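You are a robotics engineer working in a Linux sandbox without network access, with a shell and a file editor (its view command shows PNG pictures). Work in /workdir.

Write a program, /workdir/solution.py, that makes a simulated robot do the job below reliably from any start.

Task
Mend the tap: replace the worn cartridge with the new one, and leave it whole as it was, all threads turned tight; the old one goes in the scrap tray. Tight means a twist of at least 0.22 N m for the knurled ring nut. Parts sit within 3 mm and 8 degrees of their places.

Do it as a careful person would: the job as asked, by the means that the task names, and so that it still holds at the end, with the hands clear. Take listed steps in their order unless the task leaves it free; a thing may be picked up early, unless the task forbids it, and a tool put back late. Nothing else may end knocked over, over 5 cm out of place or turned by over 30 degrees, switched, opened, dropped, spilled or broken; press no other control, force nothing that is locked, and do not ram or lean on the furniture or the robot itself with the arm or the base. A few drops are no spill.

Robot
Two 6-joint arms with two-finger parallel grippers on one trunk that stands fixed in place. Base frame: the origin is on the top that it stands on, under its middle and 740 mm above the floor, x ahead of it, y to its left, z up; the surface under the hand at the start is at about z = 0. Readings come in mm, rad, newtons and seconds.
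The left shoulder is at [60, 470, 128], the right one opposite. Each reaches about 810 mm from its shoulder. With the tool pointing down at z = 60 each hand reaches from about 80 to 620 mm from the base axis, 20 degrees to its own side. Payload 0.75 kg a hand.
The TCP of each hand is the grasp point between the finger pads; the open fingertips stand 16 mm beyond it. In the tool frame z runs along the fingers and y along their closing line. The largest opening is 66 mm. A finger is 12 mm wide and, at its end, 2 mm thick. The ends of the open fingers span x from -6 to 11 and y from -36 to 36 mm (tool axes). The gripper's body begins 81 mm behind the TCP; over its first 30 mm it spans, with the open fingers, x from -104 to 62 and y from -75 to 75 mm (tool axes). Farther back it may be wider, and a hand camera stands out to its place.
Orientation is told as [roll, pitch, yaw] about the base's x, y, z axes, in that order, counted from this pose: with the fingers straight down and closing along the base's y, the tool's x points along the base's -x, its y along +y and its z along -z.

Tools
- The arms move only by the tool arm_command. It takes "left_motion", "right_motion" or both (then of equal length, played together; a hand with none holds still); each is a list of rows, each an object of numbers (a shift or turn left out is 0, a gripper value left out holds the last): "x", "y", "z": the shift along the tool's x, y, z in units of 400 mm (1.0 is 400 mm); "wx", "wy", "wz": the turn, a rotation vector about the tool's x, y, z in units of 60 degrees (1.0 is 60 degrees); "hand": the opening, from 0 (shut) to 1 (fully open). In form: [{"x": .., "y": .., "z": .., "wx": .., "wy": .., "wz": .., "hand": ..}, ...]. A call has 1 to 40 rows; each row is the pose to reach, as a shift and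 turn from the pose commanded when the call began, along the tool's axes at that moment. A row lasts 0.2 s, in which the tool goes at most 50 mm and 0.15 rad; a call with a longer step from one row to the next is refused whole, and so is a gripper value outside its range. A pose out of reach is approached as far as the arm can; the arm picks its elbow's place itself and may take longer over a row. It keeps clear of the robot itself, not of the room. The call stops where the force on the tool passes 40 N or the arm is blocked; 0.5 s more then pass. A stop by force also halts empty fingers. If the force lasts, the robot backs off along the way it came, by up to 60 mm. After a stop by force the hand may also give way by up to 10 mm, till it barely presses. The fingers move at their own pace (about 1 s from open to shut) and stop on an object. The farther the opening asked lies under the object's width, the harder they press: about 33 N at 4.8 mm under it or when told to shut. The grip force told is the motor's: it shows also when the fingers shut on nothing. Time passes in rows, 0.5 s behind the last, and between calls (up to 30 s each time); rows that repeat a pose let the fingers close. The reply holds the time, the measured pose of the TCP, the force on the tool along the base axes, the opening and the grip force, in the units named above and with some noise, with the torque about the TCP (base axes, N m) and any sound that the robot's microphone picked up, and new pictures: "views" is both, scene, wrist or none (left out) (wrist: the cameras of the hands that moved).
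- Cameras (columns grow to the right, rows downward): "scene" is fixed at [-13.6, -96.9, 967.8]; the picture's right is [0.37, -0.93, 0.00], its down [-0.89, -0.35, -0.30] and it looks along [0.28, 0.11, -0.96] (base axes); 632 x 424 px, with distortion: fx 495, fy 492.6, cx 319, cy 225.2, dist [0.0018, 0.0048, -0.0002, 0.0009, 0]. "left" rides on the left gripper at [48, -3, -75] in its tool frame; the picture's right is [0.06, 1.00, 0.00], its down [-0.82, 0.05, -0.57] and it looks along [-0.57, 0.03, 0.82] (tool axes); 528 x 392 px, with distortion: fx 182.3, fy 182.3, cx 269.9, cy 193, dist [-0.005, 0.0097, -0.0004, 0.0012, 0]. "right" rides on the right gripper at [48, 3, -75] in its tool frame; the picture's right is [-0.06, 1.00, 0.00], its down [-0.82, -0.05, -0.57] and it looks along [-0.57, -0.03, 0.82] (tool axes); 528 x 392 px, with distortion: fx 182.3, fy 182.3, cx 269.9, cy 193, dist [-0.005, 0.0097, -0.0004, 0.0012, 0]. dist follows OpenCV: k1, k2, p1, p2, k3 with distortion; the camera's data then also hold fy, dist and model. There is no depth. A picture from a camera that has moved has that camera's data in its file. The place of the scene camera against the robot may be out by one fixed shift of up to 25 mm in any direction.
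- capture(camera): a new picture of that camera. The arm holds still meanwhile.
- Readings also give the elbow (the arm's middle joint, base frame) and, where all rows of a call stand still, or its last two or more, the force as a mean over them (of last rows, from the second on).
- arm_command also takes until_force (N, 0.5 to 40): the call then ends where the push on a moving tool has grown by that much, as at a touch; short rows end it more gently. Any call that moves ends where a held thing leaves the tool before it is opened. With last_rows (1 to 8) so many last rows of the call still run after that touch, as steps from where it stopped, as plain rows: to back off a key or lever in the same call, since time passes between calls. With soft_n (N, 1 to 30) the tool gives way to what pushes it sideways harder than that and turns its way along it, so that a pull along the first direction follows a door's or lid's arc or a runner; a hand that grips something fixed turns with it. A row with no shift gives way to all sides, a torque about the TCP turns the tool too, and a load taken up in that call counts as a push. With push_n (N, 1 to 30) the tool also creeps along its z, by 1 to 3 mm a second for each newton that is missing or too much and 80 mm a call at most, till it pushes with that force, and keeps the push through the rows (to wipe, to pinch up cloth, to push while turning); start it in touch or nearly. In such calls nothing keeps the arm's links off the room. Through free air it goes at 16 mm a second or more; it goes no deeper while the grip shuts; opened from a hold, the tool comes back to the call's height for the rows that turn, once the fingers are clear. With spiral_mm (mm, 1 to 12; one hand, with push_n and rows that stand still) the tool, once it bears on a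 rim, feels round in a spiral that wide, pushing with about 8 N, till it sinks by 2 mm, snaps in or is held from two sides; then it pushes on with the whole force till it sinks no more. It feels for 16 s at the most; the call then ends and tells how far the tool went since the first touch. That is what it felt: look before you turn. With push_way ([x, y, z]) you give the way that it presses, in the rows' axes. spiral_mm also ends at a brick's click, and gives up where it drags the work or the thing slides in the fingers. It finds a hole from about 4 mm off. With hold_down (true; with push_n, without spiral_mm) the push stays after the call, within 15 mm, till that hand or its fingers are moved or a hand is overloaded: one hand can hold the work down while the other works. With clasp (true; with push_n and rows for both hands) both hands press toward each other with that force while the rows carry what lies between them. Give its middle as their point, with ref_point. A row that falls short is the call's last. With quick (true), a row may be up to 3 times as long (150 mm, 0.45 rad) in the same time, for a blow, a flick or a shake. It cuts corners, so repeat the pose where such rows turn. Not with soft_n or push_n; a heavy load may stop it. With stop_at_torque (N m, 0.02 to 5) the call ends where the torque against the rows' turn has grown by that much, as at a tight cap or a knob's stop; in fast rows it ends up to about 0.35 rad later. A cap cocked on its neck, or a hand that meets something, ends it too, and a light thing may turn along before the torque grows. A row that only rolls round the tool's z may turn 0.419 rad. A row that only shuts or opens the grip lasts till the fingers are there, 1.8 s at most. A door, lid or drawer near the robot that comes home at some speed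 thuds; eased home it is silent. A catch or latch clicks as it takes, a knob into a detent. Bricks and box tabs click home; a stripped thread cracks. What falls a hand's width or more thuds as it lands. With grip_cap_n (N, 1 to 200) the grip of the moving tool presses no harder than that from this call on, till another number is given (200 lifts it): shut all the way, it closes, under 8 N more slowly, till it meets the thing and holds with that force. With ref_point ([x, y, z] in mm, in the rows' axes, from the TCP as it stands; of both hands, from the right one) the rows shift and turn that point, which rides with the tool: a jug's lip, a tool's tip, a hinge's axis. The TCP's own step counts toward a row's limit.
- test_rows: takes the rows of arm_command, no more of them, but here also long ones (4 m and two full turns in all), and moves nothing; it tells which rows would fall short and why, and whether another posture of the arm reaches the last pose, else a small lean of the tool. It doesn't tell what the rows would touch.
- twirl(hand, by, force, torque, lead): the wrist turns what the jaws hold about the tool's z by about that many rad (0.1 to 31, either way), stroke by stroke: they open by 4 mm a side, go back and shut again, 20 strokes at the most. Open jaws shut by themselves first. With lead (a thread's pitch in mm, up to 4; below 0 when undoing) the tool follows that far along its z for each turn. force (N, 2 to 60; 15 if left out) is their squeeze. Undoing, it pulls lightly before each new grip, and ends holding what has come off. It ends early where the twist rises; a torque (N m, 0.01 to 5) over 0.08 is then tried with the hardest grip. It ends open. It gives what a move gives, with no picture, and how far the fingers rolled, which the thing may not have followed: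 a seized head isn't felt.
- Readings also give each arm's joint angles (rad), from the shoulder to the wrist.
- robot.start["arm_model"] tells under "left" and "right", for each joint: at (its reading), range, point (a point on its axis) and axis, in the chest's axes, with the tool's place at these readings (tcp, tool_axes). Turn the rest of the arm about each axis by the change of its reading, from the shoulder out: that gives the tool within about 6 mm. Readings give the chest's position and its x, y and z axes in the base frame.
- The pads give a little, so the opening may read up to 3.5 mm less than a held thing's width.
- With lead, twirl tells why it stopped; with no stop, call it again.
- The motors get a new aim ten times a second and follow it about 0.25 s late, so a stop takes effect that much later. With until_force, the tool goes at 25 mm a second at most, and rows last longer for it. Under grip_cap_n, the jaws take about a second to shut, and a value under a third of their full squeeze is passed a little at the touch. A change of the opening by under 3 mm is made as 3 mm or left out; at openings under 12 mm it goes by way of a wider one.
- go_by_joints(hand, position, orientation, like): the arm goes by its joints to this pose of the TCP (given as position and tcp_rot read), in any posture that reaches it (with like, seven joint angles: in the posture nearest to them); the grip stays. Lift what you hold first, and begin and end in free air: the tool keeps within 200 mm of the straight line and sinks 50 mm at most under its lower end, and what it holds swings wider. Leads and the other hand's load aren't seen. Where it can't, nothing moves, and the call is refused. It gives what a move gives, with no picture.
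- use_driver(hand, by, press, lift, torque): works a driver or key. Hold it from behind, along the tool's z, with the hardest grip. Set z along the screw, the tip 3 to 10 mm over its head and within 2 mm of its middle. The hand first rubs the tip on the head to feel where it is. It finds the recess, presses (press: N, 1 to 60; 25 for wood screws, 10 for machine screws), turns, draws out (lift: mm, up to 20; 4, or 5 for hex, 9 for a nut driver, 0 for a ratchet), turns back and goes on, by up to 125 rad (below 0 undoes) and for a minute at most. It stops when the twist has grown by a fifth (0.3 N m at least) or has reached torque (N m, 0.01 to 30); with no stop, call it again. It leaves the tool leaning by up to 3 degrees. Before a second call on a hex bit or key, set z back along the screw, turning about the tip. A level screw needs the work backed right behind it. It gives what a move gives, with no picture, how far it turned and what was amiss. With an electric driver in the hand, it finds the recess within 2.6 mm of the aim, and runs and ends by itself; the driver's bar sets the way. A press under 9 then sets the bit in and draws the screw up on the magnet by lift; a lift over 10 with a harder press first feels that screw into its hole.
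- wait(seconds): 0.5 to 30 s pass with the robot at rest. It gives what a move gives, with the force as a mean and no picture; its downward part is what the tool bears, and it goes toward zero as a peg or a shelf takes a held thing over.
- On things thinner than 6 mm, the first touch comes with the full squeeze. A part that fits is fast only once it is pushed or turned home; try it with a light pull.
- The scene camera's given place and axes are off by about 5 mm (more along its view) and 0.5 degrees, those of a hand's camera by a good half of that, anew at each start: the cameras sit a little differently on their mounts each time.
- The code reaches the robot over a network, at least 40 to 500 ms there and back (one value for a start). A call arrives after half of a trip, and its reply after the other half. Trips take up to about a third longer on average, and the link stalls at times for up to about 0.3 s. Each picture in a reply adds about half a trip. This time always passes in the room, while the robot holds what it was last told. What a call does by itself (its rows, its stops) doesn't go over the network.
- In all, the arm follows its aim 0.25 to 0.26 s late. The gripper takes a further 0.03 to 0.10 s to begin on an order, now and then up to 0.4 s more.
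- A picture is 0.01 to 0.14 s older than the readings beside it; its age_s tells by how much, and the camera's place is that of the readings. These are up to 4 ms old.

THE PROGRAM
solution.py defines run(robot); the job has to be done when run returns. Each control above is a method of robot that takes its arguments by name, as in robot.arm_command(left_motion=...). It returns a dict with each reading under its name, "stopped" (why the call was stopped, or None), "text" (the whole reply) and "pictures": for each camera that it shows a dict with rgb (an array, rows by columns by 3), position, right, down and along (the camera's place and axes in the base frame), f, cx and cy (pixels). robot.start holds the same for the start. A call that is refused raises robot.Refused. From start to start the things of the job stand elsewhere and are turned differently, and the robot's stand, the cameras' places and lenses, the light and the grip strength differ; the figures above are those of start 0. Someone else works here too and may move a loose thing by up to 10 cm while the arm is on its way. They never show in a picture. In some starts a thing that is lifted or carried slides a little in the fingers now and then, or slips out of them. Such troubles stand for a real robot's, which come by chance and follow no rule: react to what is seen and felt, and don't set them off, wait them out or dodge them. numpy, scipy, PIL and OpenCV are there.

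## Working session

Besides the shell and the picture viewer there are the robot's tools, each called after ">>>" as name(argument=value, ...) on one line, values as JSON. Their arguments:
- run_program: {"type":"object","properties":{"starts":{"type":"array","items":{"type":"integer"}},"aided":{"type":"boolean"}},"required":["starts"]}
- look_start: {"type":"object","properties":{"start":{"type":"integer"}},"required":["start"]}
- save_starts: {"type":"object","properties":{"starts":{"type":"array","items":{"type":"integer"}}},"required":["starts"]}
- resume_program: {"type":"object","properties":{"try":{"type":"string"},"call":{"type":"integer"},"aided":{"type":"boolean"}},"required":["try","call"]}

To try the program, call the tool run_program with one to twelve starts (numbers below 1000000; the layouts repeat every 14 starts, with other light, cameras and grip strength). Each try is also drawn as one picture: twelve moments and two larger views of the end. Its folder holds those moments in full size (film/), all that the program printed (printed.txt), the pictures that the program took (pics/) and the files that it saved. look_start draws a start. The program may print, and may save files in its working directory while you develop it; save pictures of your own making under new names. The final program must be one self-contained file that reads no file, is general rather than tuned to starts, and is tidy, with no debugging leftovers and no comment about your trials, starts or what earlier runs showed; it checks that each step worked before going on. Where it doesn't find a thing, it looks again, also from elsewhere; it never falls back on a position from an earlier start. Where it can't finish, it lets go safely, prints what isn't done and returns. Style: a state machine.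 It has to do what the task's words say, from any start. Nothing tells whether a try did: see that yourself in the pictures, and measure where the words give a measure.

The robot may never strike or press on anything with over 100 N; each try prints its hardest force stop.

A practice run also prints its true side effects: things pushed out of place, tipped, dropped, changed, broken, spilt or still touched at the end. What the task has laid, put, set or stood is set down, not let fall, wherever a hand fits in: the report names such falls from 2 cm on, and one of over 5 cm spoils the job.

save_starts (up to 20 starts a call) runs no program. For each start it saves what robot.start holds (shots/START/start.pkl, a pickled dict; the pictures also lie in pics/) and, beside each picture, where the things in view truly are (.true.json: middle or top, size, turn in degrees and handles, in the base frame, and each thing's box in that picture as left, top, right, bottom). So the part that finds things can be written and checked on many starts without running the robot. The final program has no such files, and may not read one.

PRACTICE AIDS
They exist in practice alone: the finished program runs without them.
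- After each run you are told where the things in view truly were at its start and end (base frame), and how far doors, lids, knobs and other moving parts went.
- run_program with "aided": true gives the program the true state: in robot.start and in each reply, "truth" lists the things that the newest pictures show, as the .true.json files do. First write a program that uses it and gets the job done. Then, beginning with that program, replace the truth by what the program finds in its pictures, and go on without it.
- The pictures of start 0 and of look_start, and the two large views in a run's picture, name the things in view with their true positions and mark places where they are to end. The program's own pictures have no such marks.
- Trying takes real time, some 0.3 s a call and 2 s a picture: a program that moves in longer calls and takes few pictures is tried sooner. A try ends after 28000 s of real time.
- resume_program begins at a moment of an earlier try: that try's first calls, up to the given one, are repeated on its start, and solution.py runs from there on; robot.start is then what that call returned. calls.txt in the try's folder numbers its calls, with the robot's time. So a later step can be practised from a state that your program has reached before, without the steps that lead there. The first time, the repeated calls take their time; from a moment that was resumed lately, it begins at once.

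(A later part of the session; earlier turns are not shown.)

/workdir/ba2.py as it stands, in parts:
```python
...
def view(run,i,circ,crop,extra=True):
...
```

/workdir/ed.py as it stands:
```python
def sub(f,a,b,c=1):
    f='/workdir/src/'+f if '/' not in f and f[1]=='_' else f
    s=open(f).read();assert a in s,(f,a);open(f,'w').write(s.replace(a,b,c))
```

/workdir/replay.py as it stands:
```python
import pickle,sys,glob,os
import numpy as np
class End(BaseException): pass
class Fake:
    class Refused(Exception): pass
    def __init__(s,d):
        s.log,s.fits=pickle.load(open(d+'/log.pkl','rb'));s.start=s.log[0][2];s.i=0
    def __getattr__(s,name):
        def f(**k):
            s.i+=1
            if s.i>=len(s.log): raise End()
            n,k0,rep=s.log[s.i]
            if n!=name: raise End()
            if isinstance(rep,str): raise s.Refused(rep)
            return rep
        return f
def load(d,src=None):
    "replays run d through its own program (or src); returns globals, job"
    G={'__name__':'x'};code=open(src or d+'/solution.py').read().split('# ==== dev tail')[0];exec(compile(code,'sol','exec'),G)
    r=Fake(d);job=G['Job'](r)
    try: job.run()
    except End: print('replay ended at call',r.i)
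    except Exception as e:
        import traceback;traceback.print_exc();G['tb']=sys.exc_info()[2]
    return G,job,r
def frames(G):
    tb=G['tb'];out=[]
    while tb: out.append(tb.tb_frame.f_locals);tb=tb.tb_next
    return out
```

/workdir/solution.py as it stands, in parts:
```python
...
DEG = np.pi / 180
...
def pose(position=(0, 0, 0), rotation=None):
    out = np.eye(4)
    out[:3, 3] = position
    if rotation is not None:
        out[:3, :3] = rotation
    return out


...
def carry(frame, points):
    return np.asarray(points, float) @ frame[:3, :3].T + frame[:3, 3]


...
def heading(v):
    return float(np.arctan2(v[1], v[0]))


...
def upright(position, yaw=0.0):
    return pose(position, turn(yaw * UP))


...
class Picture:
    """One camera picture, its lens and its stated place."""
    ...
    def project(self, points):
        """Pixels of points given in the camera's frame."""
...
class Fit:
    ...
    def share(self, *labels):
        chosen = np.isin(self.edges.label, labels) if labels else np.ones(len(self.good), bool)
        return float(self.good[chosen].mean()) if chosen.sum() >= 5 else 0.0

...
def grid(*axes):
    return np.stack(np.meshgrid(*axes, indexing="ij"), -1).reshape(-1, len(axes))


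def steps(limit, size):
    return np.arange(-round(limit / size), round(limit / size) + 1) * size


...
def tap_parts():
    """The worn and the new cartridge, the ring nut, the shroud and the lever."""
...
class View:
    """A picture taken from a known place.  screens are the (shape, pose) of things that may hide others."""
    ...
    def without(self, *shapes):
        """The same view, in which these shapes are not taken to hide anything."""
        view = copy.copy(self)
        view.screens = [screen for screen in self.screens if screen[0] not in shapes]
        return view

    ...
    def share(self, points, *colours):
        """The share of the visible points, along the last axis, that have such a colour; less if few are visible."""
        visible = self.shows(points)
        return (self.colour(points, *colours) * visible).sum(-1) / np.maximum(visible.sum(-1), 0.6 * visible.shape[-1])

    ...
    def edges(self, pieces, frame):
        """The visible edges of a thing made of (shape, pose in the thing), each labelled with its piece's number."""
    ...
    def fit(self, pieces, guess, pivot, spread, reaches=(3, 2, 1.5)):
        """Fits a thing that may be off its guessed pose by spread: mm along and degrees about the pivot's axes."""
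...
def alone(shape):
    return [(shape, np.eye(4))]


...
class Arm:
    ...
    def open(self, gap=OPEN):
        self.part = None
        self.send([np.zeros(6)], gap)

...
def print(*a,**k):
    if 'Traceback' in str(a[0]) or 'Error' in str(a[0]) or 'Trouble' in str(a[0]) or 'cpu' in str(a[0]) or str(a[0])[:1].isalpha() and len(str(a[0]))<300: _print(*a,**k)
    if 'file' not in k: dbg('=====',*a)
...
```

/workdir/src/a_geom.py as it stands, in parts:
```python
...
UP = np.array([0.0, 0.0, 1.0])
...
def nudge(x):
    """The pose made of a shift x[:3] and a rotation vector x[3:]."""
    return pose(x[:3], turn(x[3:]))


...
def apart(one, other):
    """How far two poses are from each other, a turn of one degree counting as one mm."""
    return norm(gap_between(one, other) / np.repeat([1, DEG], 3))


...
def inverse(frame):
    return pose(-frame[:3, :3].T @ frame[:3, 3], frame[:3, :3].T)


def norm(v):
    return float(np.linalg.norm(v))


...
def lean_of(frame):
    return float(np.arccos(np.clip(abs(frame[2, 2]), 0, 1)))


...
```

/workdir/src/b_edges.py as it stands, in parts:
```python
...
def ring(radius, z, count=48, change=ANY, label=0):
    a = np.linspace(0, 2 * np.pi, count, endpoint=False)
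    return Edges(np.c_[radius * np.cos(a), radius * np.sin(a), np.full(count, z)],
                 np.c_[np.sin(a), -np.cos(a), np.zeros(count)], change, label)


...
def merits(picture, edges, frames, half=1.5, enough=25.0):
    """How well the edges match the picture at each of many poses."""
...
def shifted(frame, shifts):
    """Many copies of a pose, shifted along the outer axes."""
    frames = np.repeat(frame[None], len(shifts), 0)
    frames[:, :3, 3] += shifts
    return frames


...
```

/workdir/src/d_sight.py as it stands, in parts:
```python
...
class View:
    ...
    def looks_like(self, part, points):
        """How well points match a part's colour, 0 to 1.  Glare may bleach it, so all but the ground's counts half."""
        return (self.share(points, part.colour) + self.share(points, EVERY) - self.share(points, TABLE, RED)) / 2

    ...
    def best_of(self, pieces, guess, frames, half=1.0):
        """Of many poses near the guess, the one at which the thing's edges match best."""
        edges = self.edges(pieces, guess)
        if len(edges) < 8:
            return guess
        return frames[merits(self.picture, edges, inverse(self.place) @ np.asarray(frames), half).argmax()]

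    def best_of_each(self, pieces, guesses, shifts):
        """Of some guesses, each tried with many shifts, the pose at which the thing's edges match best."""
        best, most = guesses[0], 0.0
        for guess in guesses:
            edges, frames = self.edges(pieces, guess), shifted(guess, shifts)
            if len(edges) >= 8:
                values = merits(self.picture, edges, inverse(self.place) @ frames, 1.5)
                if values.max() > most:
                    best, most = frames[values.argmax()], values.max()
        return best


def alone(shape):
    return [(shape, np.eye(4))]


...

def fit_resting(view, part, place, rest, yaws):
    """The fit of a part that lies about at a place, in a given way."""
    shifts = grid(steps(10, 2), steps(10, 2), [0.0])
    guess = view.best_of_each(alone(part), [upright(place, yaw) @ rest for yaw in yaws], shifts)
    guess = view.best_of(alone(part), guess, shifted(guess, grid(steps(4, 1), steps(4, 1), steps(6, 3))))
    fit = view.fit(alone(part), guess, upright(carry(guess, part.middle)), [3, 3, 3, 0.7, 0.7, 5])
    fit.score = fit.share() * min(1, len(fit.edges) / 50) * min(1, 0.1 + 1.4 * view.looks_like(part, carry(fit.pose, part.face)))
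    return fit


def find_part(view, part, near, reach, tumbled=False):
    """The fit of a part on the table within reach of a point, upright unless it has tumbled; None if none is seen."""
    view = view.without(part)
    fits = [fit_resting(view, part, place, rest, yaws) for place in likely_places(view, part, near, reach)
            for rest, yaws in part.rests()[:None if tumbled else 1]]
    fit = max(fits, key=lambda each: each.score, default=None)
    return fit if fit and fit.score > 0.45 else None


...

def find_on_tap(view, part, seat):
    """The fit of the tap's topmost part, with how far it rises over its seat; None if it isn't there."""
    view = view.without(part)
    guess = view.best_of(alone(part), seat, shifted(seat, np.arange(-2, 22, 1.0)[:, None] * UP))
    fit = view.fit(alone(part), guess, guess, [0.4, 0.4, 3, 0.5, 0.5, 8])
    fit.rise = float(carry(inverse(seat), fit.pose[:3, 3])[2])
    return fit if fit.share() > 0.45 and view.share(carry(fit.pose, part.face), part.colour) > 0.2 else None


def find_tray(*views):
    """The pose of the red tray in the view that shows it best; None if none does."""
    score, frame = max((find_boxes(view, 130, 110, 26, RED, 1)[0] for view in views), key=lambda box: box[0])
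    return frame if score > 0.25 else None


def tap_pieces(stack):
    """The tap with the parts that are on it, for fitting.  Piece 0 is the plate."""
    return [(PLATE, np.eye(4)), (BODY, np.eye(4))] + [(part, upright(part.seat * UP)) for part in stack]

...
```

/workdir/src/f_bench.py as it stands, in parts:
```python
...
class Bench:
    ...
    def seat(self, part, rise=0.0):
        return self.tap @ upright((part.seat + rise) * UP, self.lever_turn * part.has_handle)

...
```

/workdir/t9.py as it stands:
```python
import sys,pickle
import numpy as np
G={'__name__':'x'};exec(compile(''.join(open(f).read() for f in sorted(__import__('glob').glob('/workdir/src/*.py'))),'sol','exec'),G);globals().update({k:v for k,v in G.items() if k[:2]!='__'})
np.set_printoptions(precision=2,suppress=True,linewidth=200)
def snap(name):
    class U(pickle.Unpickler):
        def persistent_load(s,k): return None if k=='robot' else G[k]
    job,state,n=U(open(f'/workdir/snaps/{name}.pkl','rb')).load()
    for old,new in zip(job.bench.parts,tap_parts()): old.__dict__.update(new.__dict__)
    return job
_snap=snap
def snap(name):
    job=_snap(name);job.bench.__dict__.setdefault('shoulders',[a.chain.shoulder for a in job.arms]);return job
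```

View /workdir/v/a.png

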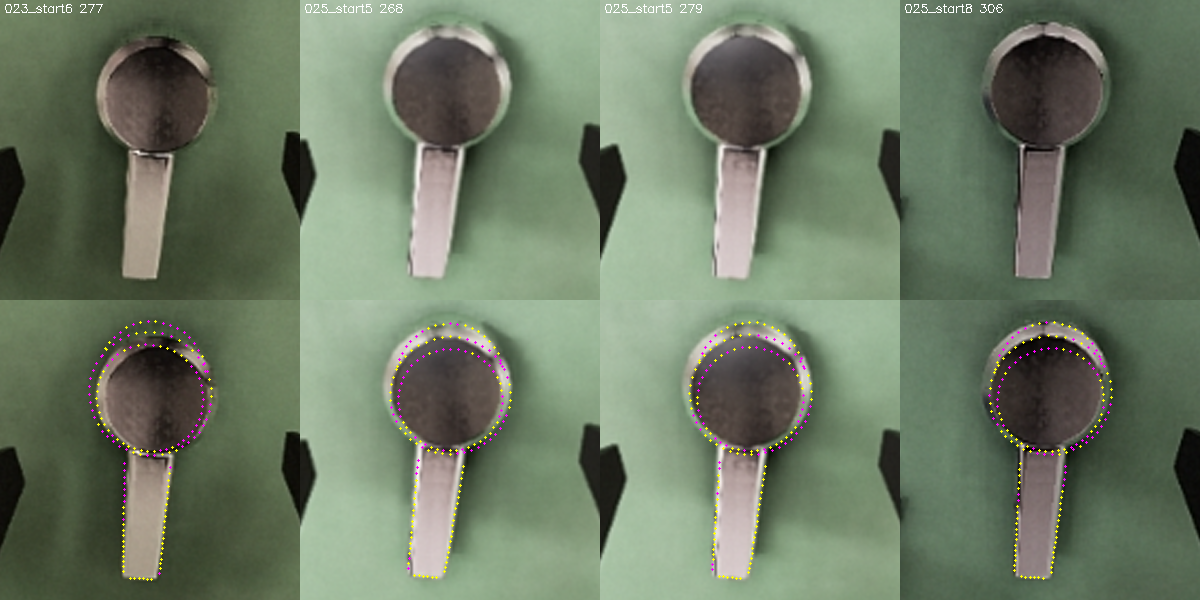

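```bash
cd /workdir && cat > harvest.py <<'E'
"harvest.py RUN..: replays runs, keeps the arguments of the finders with the truth -> data/RUN.pkl"
import sys,os,pickle,io,contextlib
from replay import *
os.makedirs('/workdir/data',exist_ok=True)
for run in sys.argv[1:]:
    d='/workdir/runs/'+run;code=open(d+'/solution.py').read();G={'__name__':'x'}
    os.chdir('/tmp');exec(compile(code,'sol','exec'),G);r=Fake(d);out=[]
    def wrap(name):
        old=G[name]
        def f(view,*a,**k):
            res=old(view,*a,**k);b=G['_JOB'][0].bench
            key=lambda s: getattr(s,'name',None) or next(k for k,v in G.items() if v is s)
            pics=G['_JOB'][0].link.readings['pictures'];pic=[p for p in pics.values() if np.array_equal(np.asarray(p['rgb'],np.float32),view.picture.rgb)]
            if pic: out.append(dict(fn=name,call=G['_N'][0],run=run,pic=pic[0],place=view.place,tool=view.tool,gap=view.gap,screens=[(key(s),f) for s,f in view.screens],
                part=a[0].name,args=a[1:],pose=res and res.pose,share=res and res.share(),truth={k:dict(v) for k,v in G['_TRUTH'].items()},tap=b.tap,stack=[p.name for p in b.stack],who=sys._getframe(1).f_code.co_name))
            return res
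        G[name]=f
    for n in('find_part','find_on_tap','find_held'): wrap(n)
    G['open']=lambda *a,**k: open(*a,**k) if 'snaps' in a[0] else io.BytesIO()
    with contextlib.redirect_stdout(io.StringIO()):
        try: G['run'](r)
        except End: pass
    pickle.dump(out,open(f'/workdir/data/{run}.pkl','wb'));print(run,len(out),r.i,len(r.log))
E
(python3 harvest.py 025_start1 025_start2 025_start5 023_start3 024_start6 020_start0 & python3 harvest.py 025_start7 025_start8 025_start10 023_start6 023_start5 020_start4; wait)
cat >> t9.py <<'E'
import glob
PARTS={p.name:p for p in tap_parts()}
def cases(fn,part=None,who=None,runs='*'):
    for f in sorted(glob.glob(f'/workdir/data/{runs}.pkl')):
        for c in pickle.load(open(f,'rb')):
            if c['fn']==fn and (part is None or part in c['part']) and who in(None,c['who']):
                v=View(Picture(c['pic']),c['place'],c['tool'],c['gap']);v.screens=[(PARTS.get(k) or G[k],f) for k,f in c['screens']]
                c['view']=v;c['part']=PARTS[c['part']];c['id']=f"{c['run']} {c['call']}"
                c['true']=next((t for k,t in c['truth'].items() if c['part'].name.split()[0 if 'cart' in c['part'].name else -1] in k),None)
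                yield c
def draw(view,fit,S=240,label=''):
    P=view.picture;px=P.project(carry(fit.frame,fit.edges.points))
    c=(px.min(0)+px.max(0))/2;k=S/((px.max(0)-px.min(0)).max()+24)
    M=np.array([[k,0,S/2-k*c[0]],[0,k,S/2-k*c[1]]]);b=cv2.warpAffine(np.array(P.rgb,np.uint8)[...,::-1].copy(),M,(S,S),flags=cv2.INTER_CUBIC)
    for p,g in zip(px@M[:,:2].T+M[:,2],fit.good): cv2.circle(b,tuple(int(round(v)) for v in p),1,(0,255,255) if g else (255,0,255),-1)
    cv2.putText(b,label,(4,12),0,.4,(255,255,255));return b
def sheet(ims,n=5):
    while len(ims)%n: ims.append(ims[0]*0)
    cv2.imwrite('/workdir/v/a.png',np.vstack([np.hstack(ims[i:i+n]) for i in range(0,len(ims),n)]))
E
cat > t11.py <<'E'
from t9 import *
ims=[]
for c in cases('find_part','lever','fetch'):
    v,p=c['view'].without(c['part']),c['part'];g=c['pose']
    if g is None or g[2,2]<0: continue
    g=upright(g[:3,3]*[1,1,0],heading(g[:3,0]));fits=[]
    for x,y,z in grid(steps(3,1.5),steps(3,1.5),steps(3,3)):
        s=pose((x,y,z))@g;fits.append(v.fit(alone(p),s,upright(carry(s,p.middle)),[3,3,3,2,2,5],(2,1.5,1.5)))
    f=max(fits,key=lambda f:f.share());print(c['id'],c['pose'][:3,3],round(c['share'],2),'|',f.pose[:3,3],f.pose[:2,2]/DEG,round(f.share(),2),c['true']['centre'],c['true']['tilt'],c['true']['yaw'],round(heading(f.pose[:3,0])/DEG))
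    ims.append(draw(v,f,label=c['id']))
sheet(ims)
E
python3 t11.py
```

```text
025_start7 23 165 166
025_start8 48 334 335
025_start10 41 291 292
023_start6 40 306 307
023_start5 80 344 345
020_start4 41 297 298
025_start1 44 305 306
025_start2 45 448 449
025_start5 41 309 310
023_start3 48 333 334
024_start6 28 141 142
020_start0 52 355 356
020_start4 276 [354.31 -19.66  -1.72] 0.88 | [354.34 -19.7   -1.79] [-0.11  0.26] 0.88 [353.0, -49.0, 13.0] 0 -90.0 -90
023_start3 301 [358.23  26.02   0.28] 0.75 | [358.79  25.42  -0.95] [-1.69  0.73] 0.79 [362.0, -3.0, 13.0] 0 -89.0 -89
023_start6 277 [352.24 -39.29   0.03] 0.51 | [354.16 -36.87  -5.18] [-1.84  0.26] 0.81 [377.0, -25.0, 13.0] 0 14.0 15
024_start6 234 [357.24 -33.77  -8.73] 0.66 | [353.39 -36.96  -1.77] [-0.13  1.23] 0.77 [377.0, -25.0, 13.0] 0 14.0 15
025_start1 275 [298.23 186.78   1.  ] 0.8 | [298.12 186.64   0.74] [0.41 0.16] 0.84 [305.0, 152.0, 13.0] 0 -75.0 -74
025_start10 262 [ 356.13 -110.86   -1.63] 0.75 | [ 356.15 -111.02   -2.09] [-0.62  0.16] 0.8 [356.0, -145.0, 13.0] 0 -91.0 -90
025_start2 418 [205.53 178.08  -0.03] 0.74 | [205.3  178.04   0.09] [ 0.9  -0.02] 0.78 [220.0, 152.0, 13.0] 0 -60.0 -59
025_start5 268 [ 116.92 -176.48   -4.93] 0.6 | [ 114.07 -171.99    1.26] [-0.04 -0.47] 0.85 [114.0, -201.0, 13.0] 0 -76.0 -75
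025_start5 279 [ 116.62 -176.02   -4.23] 0.64 | [ 113.78 -171.84    1.59] [ 0.55 -0.44] 0.88 [114.0, -201.0, 13.0] 0 -76.0 -75
025_start8 306 [286.03 188.23  -5.57] 0.63 | [281.37 191.23   0.35] [0.91 0.38] 0.75 [302.0, 165.0, 13.0] 0 -59.0 -58
```

View /workdir/v/a.png

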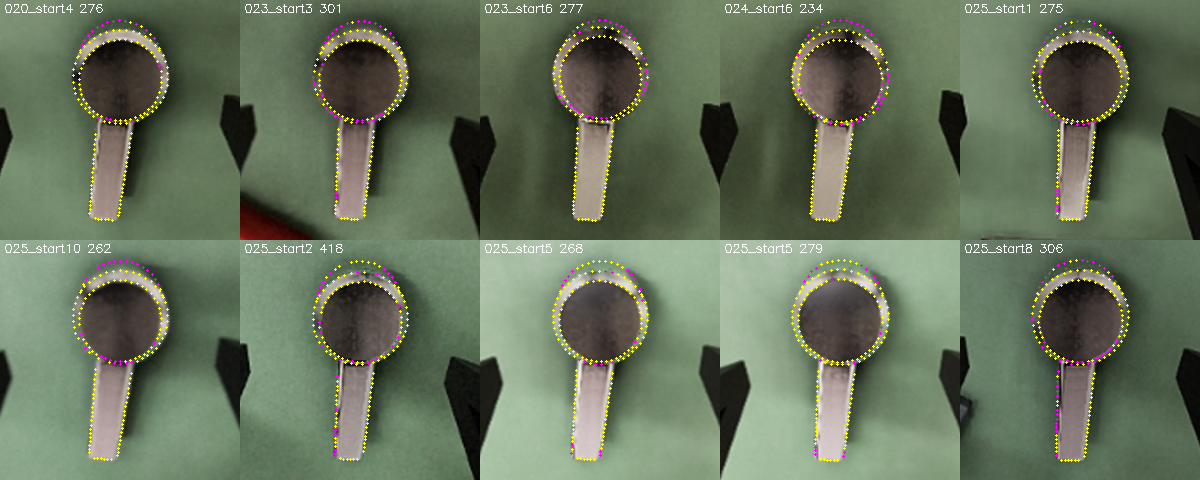

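```bash
cd /workdir && cp -r src src_025 && cat > e1.py <<'E'
from ed import sub
f='src/d_sight.py'
s=open(f).read()
a=s.index('    def best_of_each(');b=s.index('def alone(')
s=s[:a]+'''    def hunt(self, part, guesses, shifts, spread, count):
        """The best fit of a part from so many promising starts: some guessed poses, each tried with many shifts."""
        hopes, starts = [], []
        for guess in guesses:
            edges, frames = self.edges(alone(part), guess), shifted(guess, shifts)
            if len(edges) >= 16:
                values = merits(self.picture, edges[::2], inverse(self.place) @ frames, 1.5)
                hopes += [(values[k], frames[k]) for k in np.argsort(-values)[:3 * count]]
        for _, frame in sorted(hopes, key=lambda hope: -hope[0])[:20 * count]:
            if len(starts) < count and all(apart(frame, start) > 3.5 for start in starts):
                starts.append(frame)
        fits = [self.fit(alone(part), start, upright(carry(start, part.middle)), spread) for start in starts or guesses[:1]]
        return max(fits, key=lambda fit: fit.share() * min(len(fit.edges), 50))


'''+s[b:]
a=s.index('def fit_resting(');b=s.index('def find_part(')
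s=s[:a]+'''def fit_resting(view, part, place, rest, yaws):
    """The fit of a part that lies about at a place, in a given way."""
    guesses = [upright(place, yaw) @ rest for yaw in yaws]
    fit = view.hunt(part, guesses, grid(steps(10, 2), steps(10, 2), [0.0]), [3, 3, 2, 0.7, 0.7, 5], 3)
    fit = view.hunt(part, [fit.pose], grid(steps(4, 1), steps(4, 1), steps(6, 3)), [3, 3, 2, 0.7, 0.7, 5], 8)
    fit.score = fit.share() * min(1, len(fit.edges) / 50) * min(1, 0.1 + 1.4 * view.looks_like(part, carry(fit.pose, part.face)))
    return fit


'''+s[b:]
a=s.index('def find_on_tap(');b=s.index('def find_tray(')
s=s[:a]+'''def find_on_tap(view, part, seat):
    """The fit of the tap's topmost part, with how far it rises over its seat; None if it isn't there.  One that has
    fallen on the tap may hang there crooked."""
    view = view.without(part)
    guess = view.best_of(alone(part), seat, shifted(seat, np.arange(-2, 22, 1.0)[:, None] * UP))
    fit = view.fit(alone(part), guess, guess, [0.4, 0.4, 3, 0.5, 0.5, 8])
    if fit.share() < 0.7:
        tilts = [np.r_[0, 0, 0, tilt * DEG, 0] for tilt in grid(steps(36, 9), steps(36, 9)) if norm(tilt) < 38]
        top, play = pose(part.height * UP), 2.5 if part.has_handle else 17.5
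        guesses = ([seat @ upright((0, 0, 0), yaw) for yaw in steps(np.pi, 6 * DEG)] if part.has_handle else
                   [seat @ top @ nudge(tilt) @ inverse(top) for tilt in tilts])
        crooked = view.hunt(part, guesses, grid(steps(play, 2.5), steps(play, 2.5), np.arange(0, 33, 4.0)), [3, 3, 3, 5, 5, 5], 25)
        fit = crooked if crooked.share() > max(0.6, fit.share() + 0.15) else fit
    fit.rise = float(carry(inverse(seat), fit.pose[:3, 3])[2])
    return fit if fit.share() > 0.45 and view.share(carry(fit.pose, part.face), part.colour) > 0.2 else None


'''+s[b:]
open(f,'w').write(s)
E
python3 e1.py; cat > t12.py <<'E'
from t9 import *
import time
ims=[]
for c in cases('find_on_tap'):
    t=time.time();f=find_on_tap(c['view'],c['part'],*c['args']);t=time.time()-t
    if t>0.3 or f is None:
        v=c['view'].without(c['part'])
        print(c['id'],c['part'].name,c['who'],'was',c['share'] and round(c['share'],2),'|',f and (f.pose[:3,3],f.pose[:2,2]/DEG,round(f.share(),2),round(f.rise,1),round(v.share(carry(f.pose,c['part'].face),c['part'].colour),2)),round(t,1),c['true'] and (c['true']['centre'],c['true']['tilt']))
        if f: ims.append(draw(c['view'],f,label=c['id']))
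sheet(ims[:20])
E
python3 t12.py | sed 's/array//g; s/np.float64//g' | cut -c1-200
```

```text
020_start0 111 worn cartridge view_top was 0.7 | (([218.02,  52.77,  78.34]), ([-0.06,  0.23]), 0.7, -0.3, (1.0)) 1.8 ([215.0, 50.0, 109.0], 0)
020_start0 313 shroud view_top was None | (([238.9 ,  48.58,  83.97]), ([-31.61,  10.58]), 0.6, 5.2, (0.58)) 0.9 ([213.0, 35.0, 123.0], 36)
020_start4 109 worn cartridge view_top was 0.69 | (([216.56, -51.99,  77.91]), ([0.07, 0.25]), 0.69, -0.8, (1.0)) 1.4 ([215.0, -50.0, 109.0], 0)
020_start4 186 ring nut view_top was 0.69 | (([216.06, -52.25,  95.54]), ([4.48, 3.56]), 0.87, 9.5, (1.0)) 1.0 ([215.0, -50.0, 109.0], 6)
020_start4 274 shroud view_top was 0.68 | (([216.79, -48.14,  80.99]), ([ 0.68, -4.34]), 0.89, 2.4, (1.0)) 0.8 ([215.0, -50.0, 99.0], 0)
023_start3 101 worn cartridge view_top was 0.62 | (([207.91,  47.98,  78.36]), ([-0.02,  0.06]), 0.62, -0.1, (1.0)) 1.3 ([215.0, 50.0, 109.0], 1)
023_start3 101 worn cartridge view_top was 0.62 | (([207.95,  47.94,  78.21]), ([ 0.04, -0.05]), 0.62, -0.3, (1.0)) 1.3 ([215.0, 50.0, 109.0], 1)
023_start5 108 worn cartridge view_top was 0.59 | (([224.22, -53.51,  77.83]), ([ 0.  , -0.01]), 0.59, -0.9, (0.96)) 1.4 ([215.0, -50.0, 109.0], 0)
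023_start5 108 worn cartridge view_top was 0.66 | (([224.2 , -53.23,  78.55]), ([-0.04,  0.18]), 0.66, 0.0, (0.96)) 1.4 ([215.0, -50.0, 109.0], 0)
023_start6 112 worn cartridge view_top was 0.68 | (([222.43, -52.71,  78.29]), ([-0.09,  0.18]), 0.68, -0.7, (1.0)) 1.4 ([215.0, -50.0, 109.0], 0)
025_start1 105 worn cartridge view_top was 0.7 | (([163.59, 103.46,  78.95]), ([-0.15,  0.25]), 0.7, 0.2, (1.0)) 1.5 ([165.0, 100.0, 109.0], 0)
025_start10 37 shroud view_top was 0.67 | (([215.13, -47.81,  79.52]), ([-0.11,  0.08]), 0.67, 0.7, (1.0)) 0.9 ([215.0, -50.0, 99.0], 0)
025_start10 102 worn cartridge view_top was 0.55 | (([214.79, -48.07,  77.68]), ([-0.13, -0.02]), 0.55, -2.2, (1.0)) 1.4 ([215.0, -50.0, 109.0], 0)
025_start10 289 lever view_top was 0.67 | (([215.09, -47.56, 126.54]), ([ 0.03, -0.33]), 0.67, 0.3, (1.0)) 0.4 ([214.0, -81.0, 137.0], 0)
025_start5 108 worn cartridge view_top was 0.66 | (([224.45, -52.82,  77.65]), ([-0.06, -0.08]), 0.66, -0.8, (0.95)) 1.4 ([215.0, -50.0, 109.0], 0)
025_start5 108 worn cartridge view_top was 0.65 | (([224.45, -52.64,  78.42]), ([-0.09,  0.05]), 0.65, 0.2, (0.95)) 1.4 ([215.0, -50.0, 109.0], 0)
025_start7 111 ring nut view_top was None | (([218.6 , -47.25,  98.41]), ([-3.81, 10.51]), 0.89, 11.7, (1.0)) 1.1 ([216.0, -48.0, 110.0], 11)
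025_start7 123 worn cartridge view_top was 0.56 | (([216.46, -46.69,  77.95]), ([0.5 , 0.39]), 0.56, -1.2, (0.52)) 1.4 ([216.0, -50.0, 109.0], 1)
025_start7 123 worn cartridge view_top was 0.55 | (([216.53, -46.55,  78.14]), ([0.45, 0.34]), 0.55, -0.6, (0.52)) 1.5 ([216.0, -50.0, 109.0], 1)
025_start7 131 worn cartridge view_top was 0.55 | (([216.28, -46.8 ,  78.26]), ([0.47, 0.4 ]), 0.55, -0.5, (0.48)) 1.4 ([216.0, -50.0, 109.0], 1)
025_start7 131 worn cartridge view_top was 0.56 | (([216.23, -46.75,  78.51]), ([0.5 , 0.43]), 0.56, -0.3, (0.48)) 1.4 ([216.0, -50.0, 109.0], 1)
025_start7 139 worn cartridge view_top was 0.6 | (([216.29, -46.54,  78.4 ]), ([0.44, 0.44]), 0.6, -0.5, (0.49)) 1.3 ([216.0, -50.0, 109.0], 1)
025_start7 139 worn cartridge view_top was 0.55 | (([216.38, -46.52,  78.25]), ([0.38, 0.37]), 0.55, -0.5, (0.49)) 1.4 ([216.0, -50.0, 109.0], 1)
025_start7 150 worn cartridge view_top was 0.52 | (([216.27, -46.63,  78.31]), ([0.4 , 0.41]), 0.52, -0.5, (0.51)) 1.5 ([216.0, -50.0, 109.0], 1)
025_start7 150 worn cartridge view_top was 0.52 | (([216.31, -46.62,  78.23]), ([0.37, 0.38]), 0.52, -0.6, (0.51)) 1.5 ([216.0, -50.0, 109.0], 1)
025_start7 158 worn cartridge view_top was 0.54 | (([216.17, -46.59,  78.52]), ([0.46, 0.44]), 0.54, -0.8, (0.51)) 1.4 ([216.0, -50.0, 109.0], 1)
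025_start7 158 worn cartridge view_top was 0.54 | (([216.27, -46.46,  79.01]), ([0.38, 0.51]), 0.54, -0.2, (0.51)) 1.5 ([216.0, -50.0, 109.0], 1)
025_start8 104 worn cartridge view_top was 0.66 | (([210.57,  49.46,  77.89]), ([-0.13,  0.28]), 0.66, -1.1, (1.0)) 1.4 ([215.0, 50.0, 109.0], 0)
025_start8 104 worn cartridge view_top was 0.68 | (([210.62,  49.63,  76.76]), ([-0.14,  0.46]), 0.68, -2.1, (1.0)) 1.4 ([215.0, 50.0, 109.0], 0)
```

View /workdir/v/a.png

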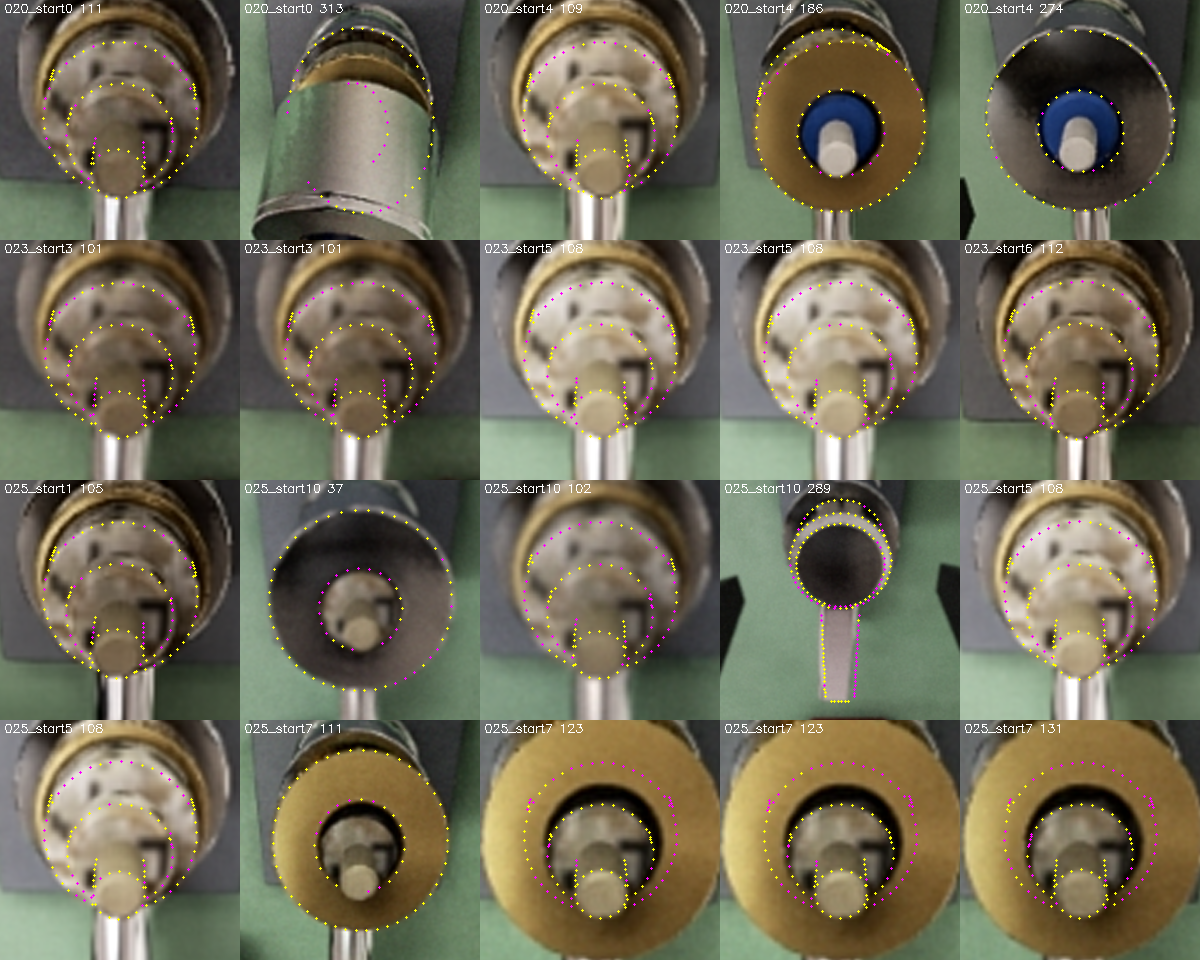

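```bash
cd /workdir && cat > t13.py <<'E'
from t9 import *
c=[c for c in cases('find_on_tap','shroud',runs='020_start0') if c['call']==313][0]
v=c['view'].without(c['part']);part=c['part'];seat=c['args'][0];print(seat[:3,3],[s.__class__.__name__ for s,_ in v.screens])
ims=[]
for extra in (None,ring(28.4,0.3)):
    if extra: part.edges=part.edges+extra
    tilts = [np.r_[0, 0, 0, tilt * DEG, 0] for tilt in grid(steps(45, 9), steps(45, 9)) if norm(tilt) < 47]
    top=pose(part.middle)
    f=v.hunt(part,[seat @ top @ nudge(tilt) @ inverse(top) for tilt in tilts],grid(steps(17.5, 2.5), steps(17.5, 2.5), np.arange(0, 33, 4.0)), [3, 3, 3, 5, 5, 5], 25)
    print(carry(f.pose,part.middle),lean_of(f.pose)/DEG,f.share(),len(f.edges));ims.append(draw(v,f,500))
sheet(ims,2)
E
python3 t13.py
```

```text
[217.7   51.51  78.68] ['Plate', 'Shape', 'Part', 'Part', 'Part', 'Part']
[215.3   36.13 122.76] 35.66729965938768 0.9305555555555556 72
[215.36  36.04 122.66] 35.63339239594671 0.9375 96
```

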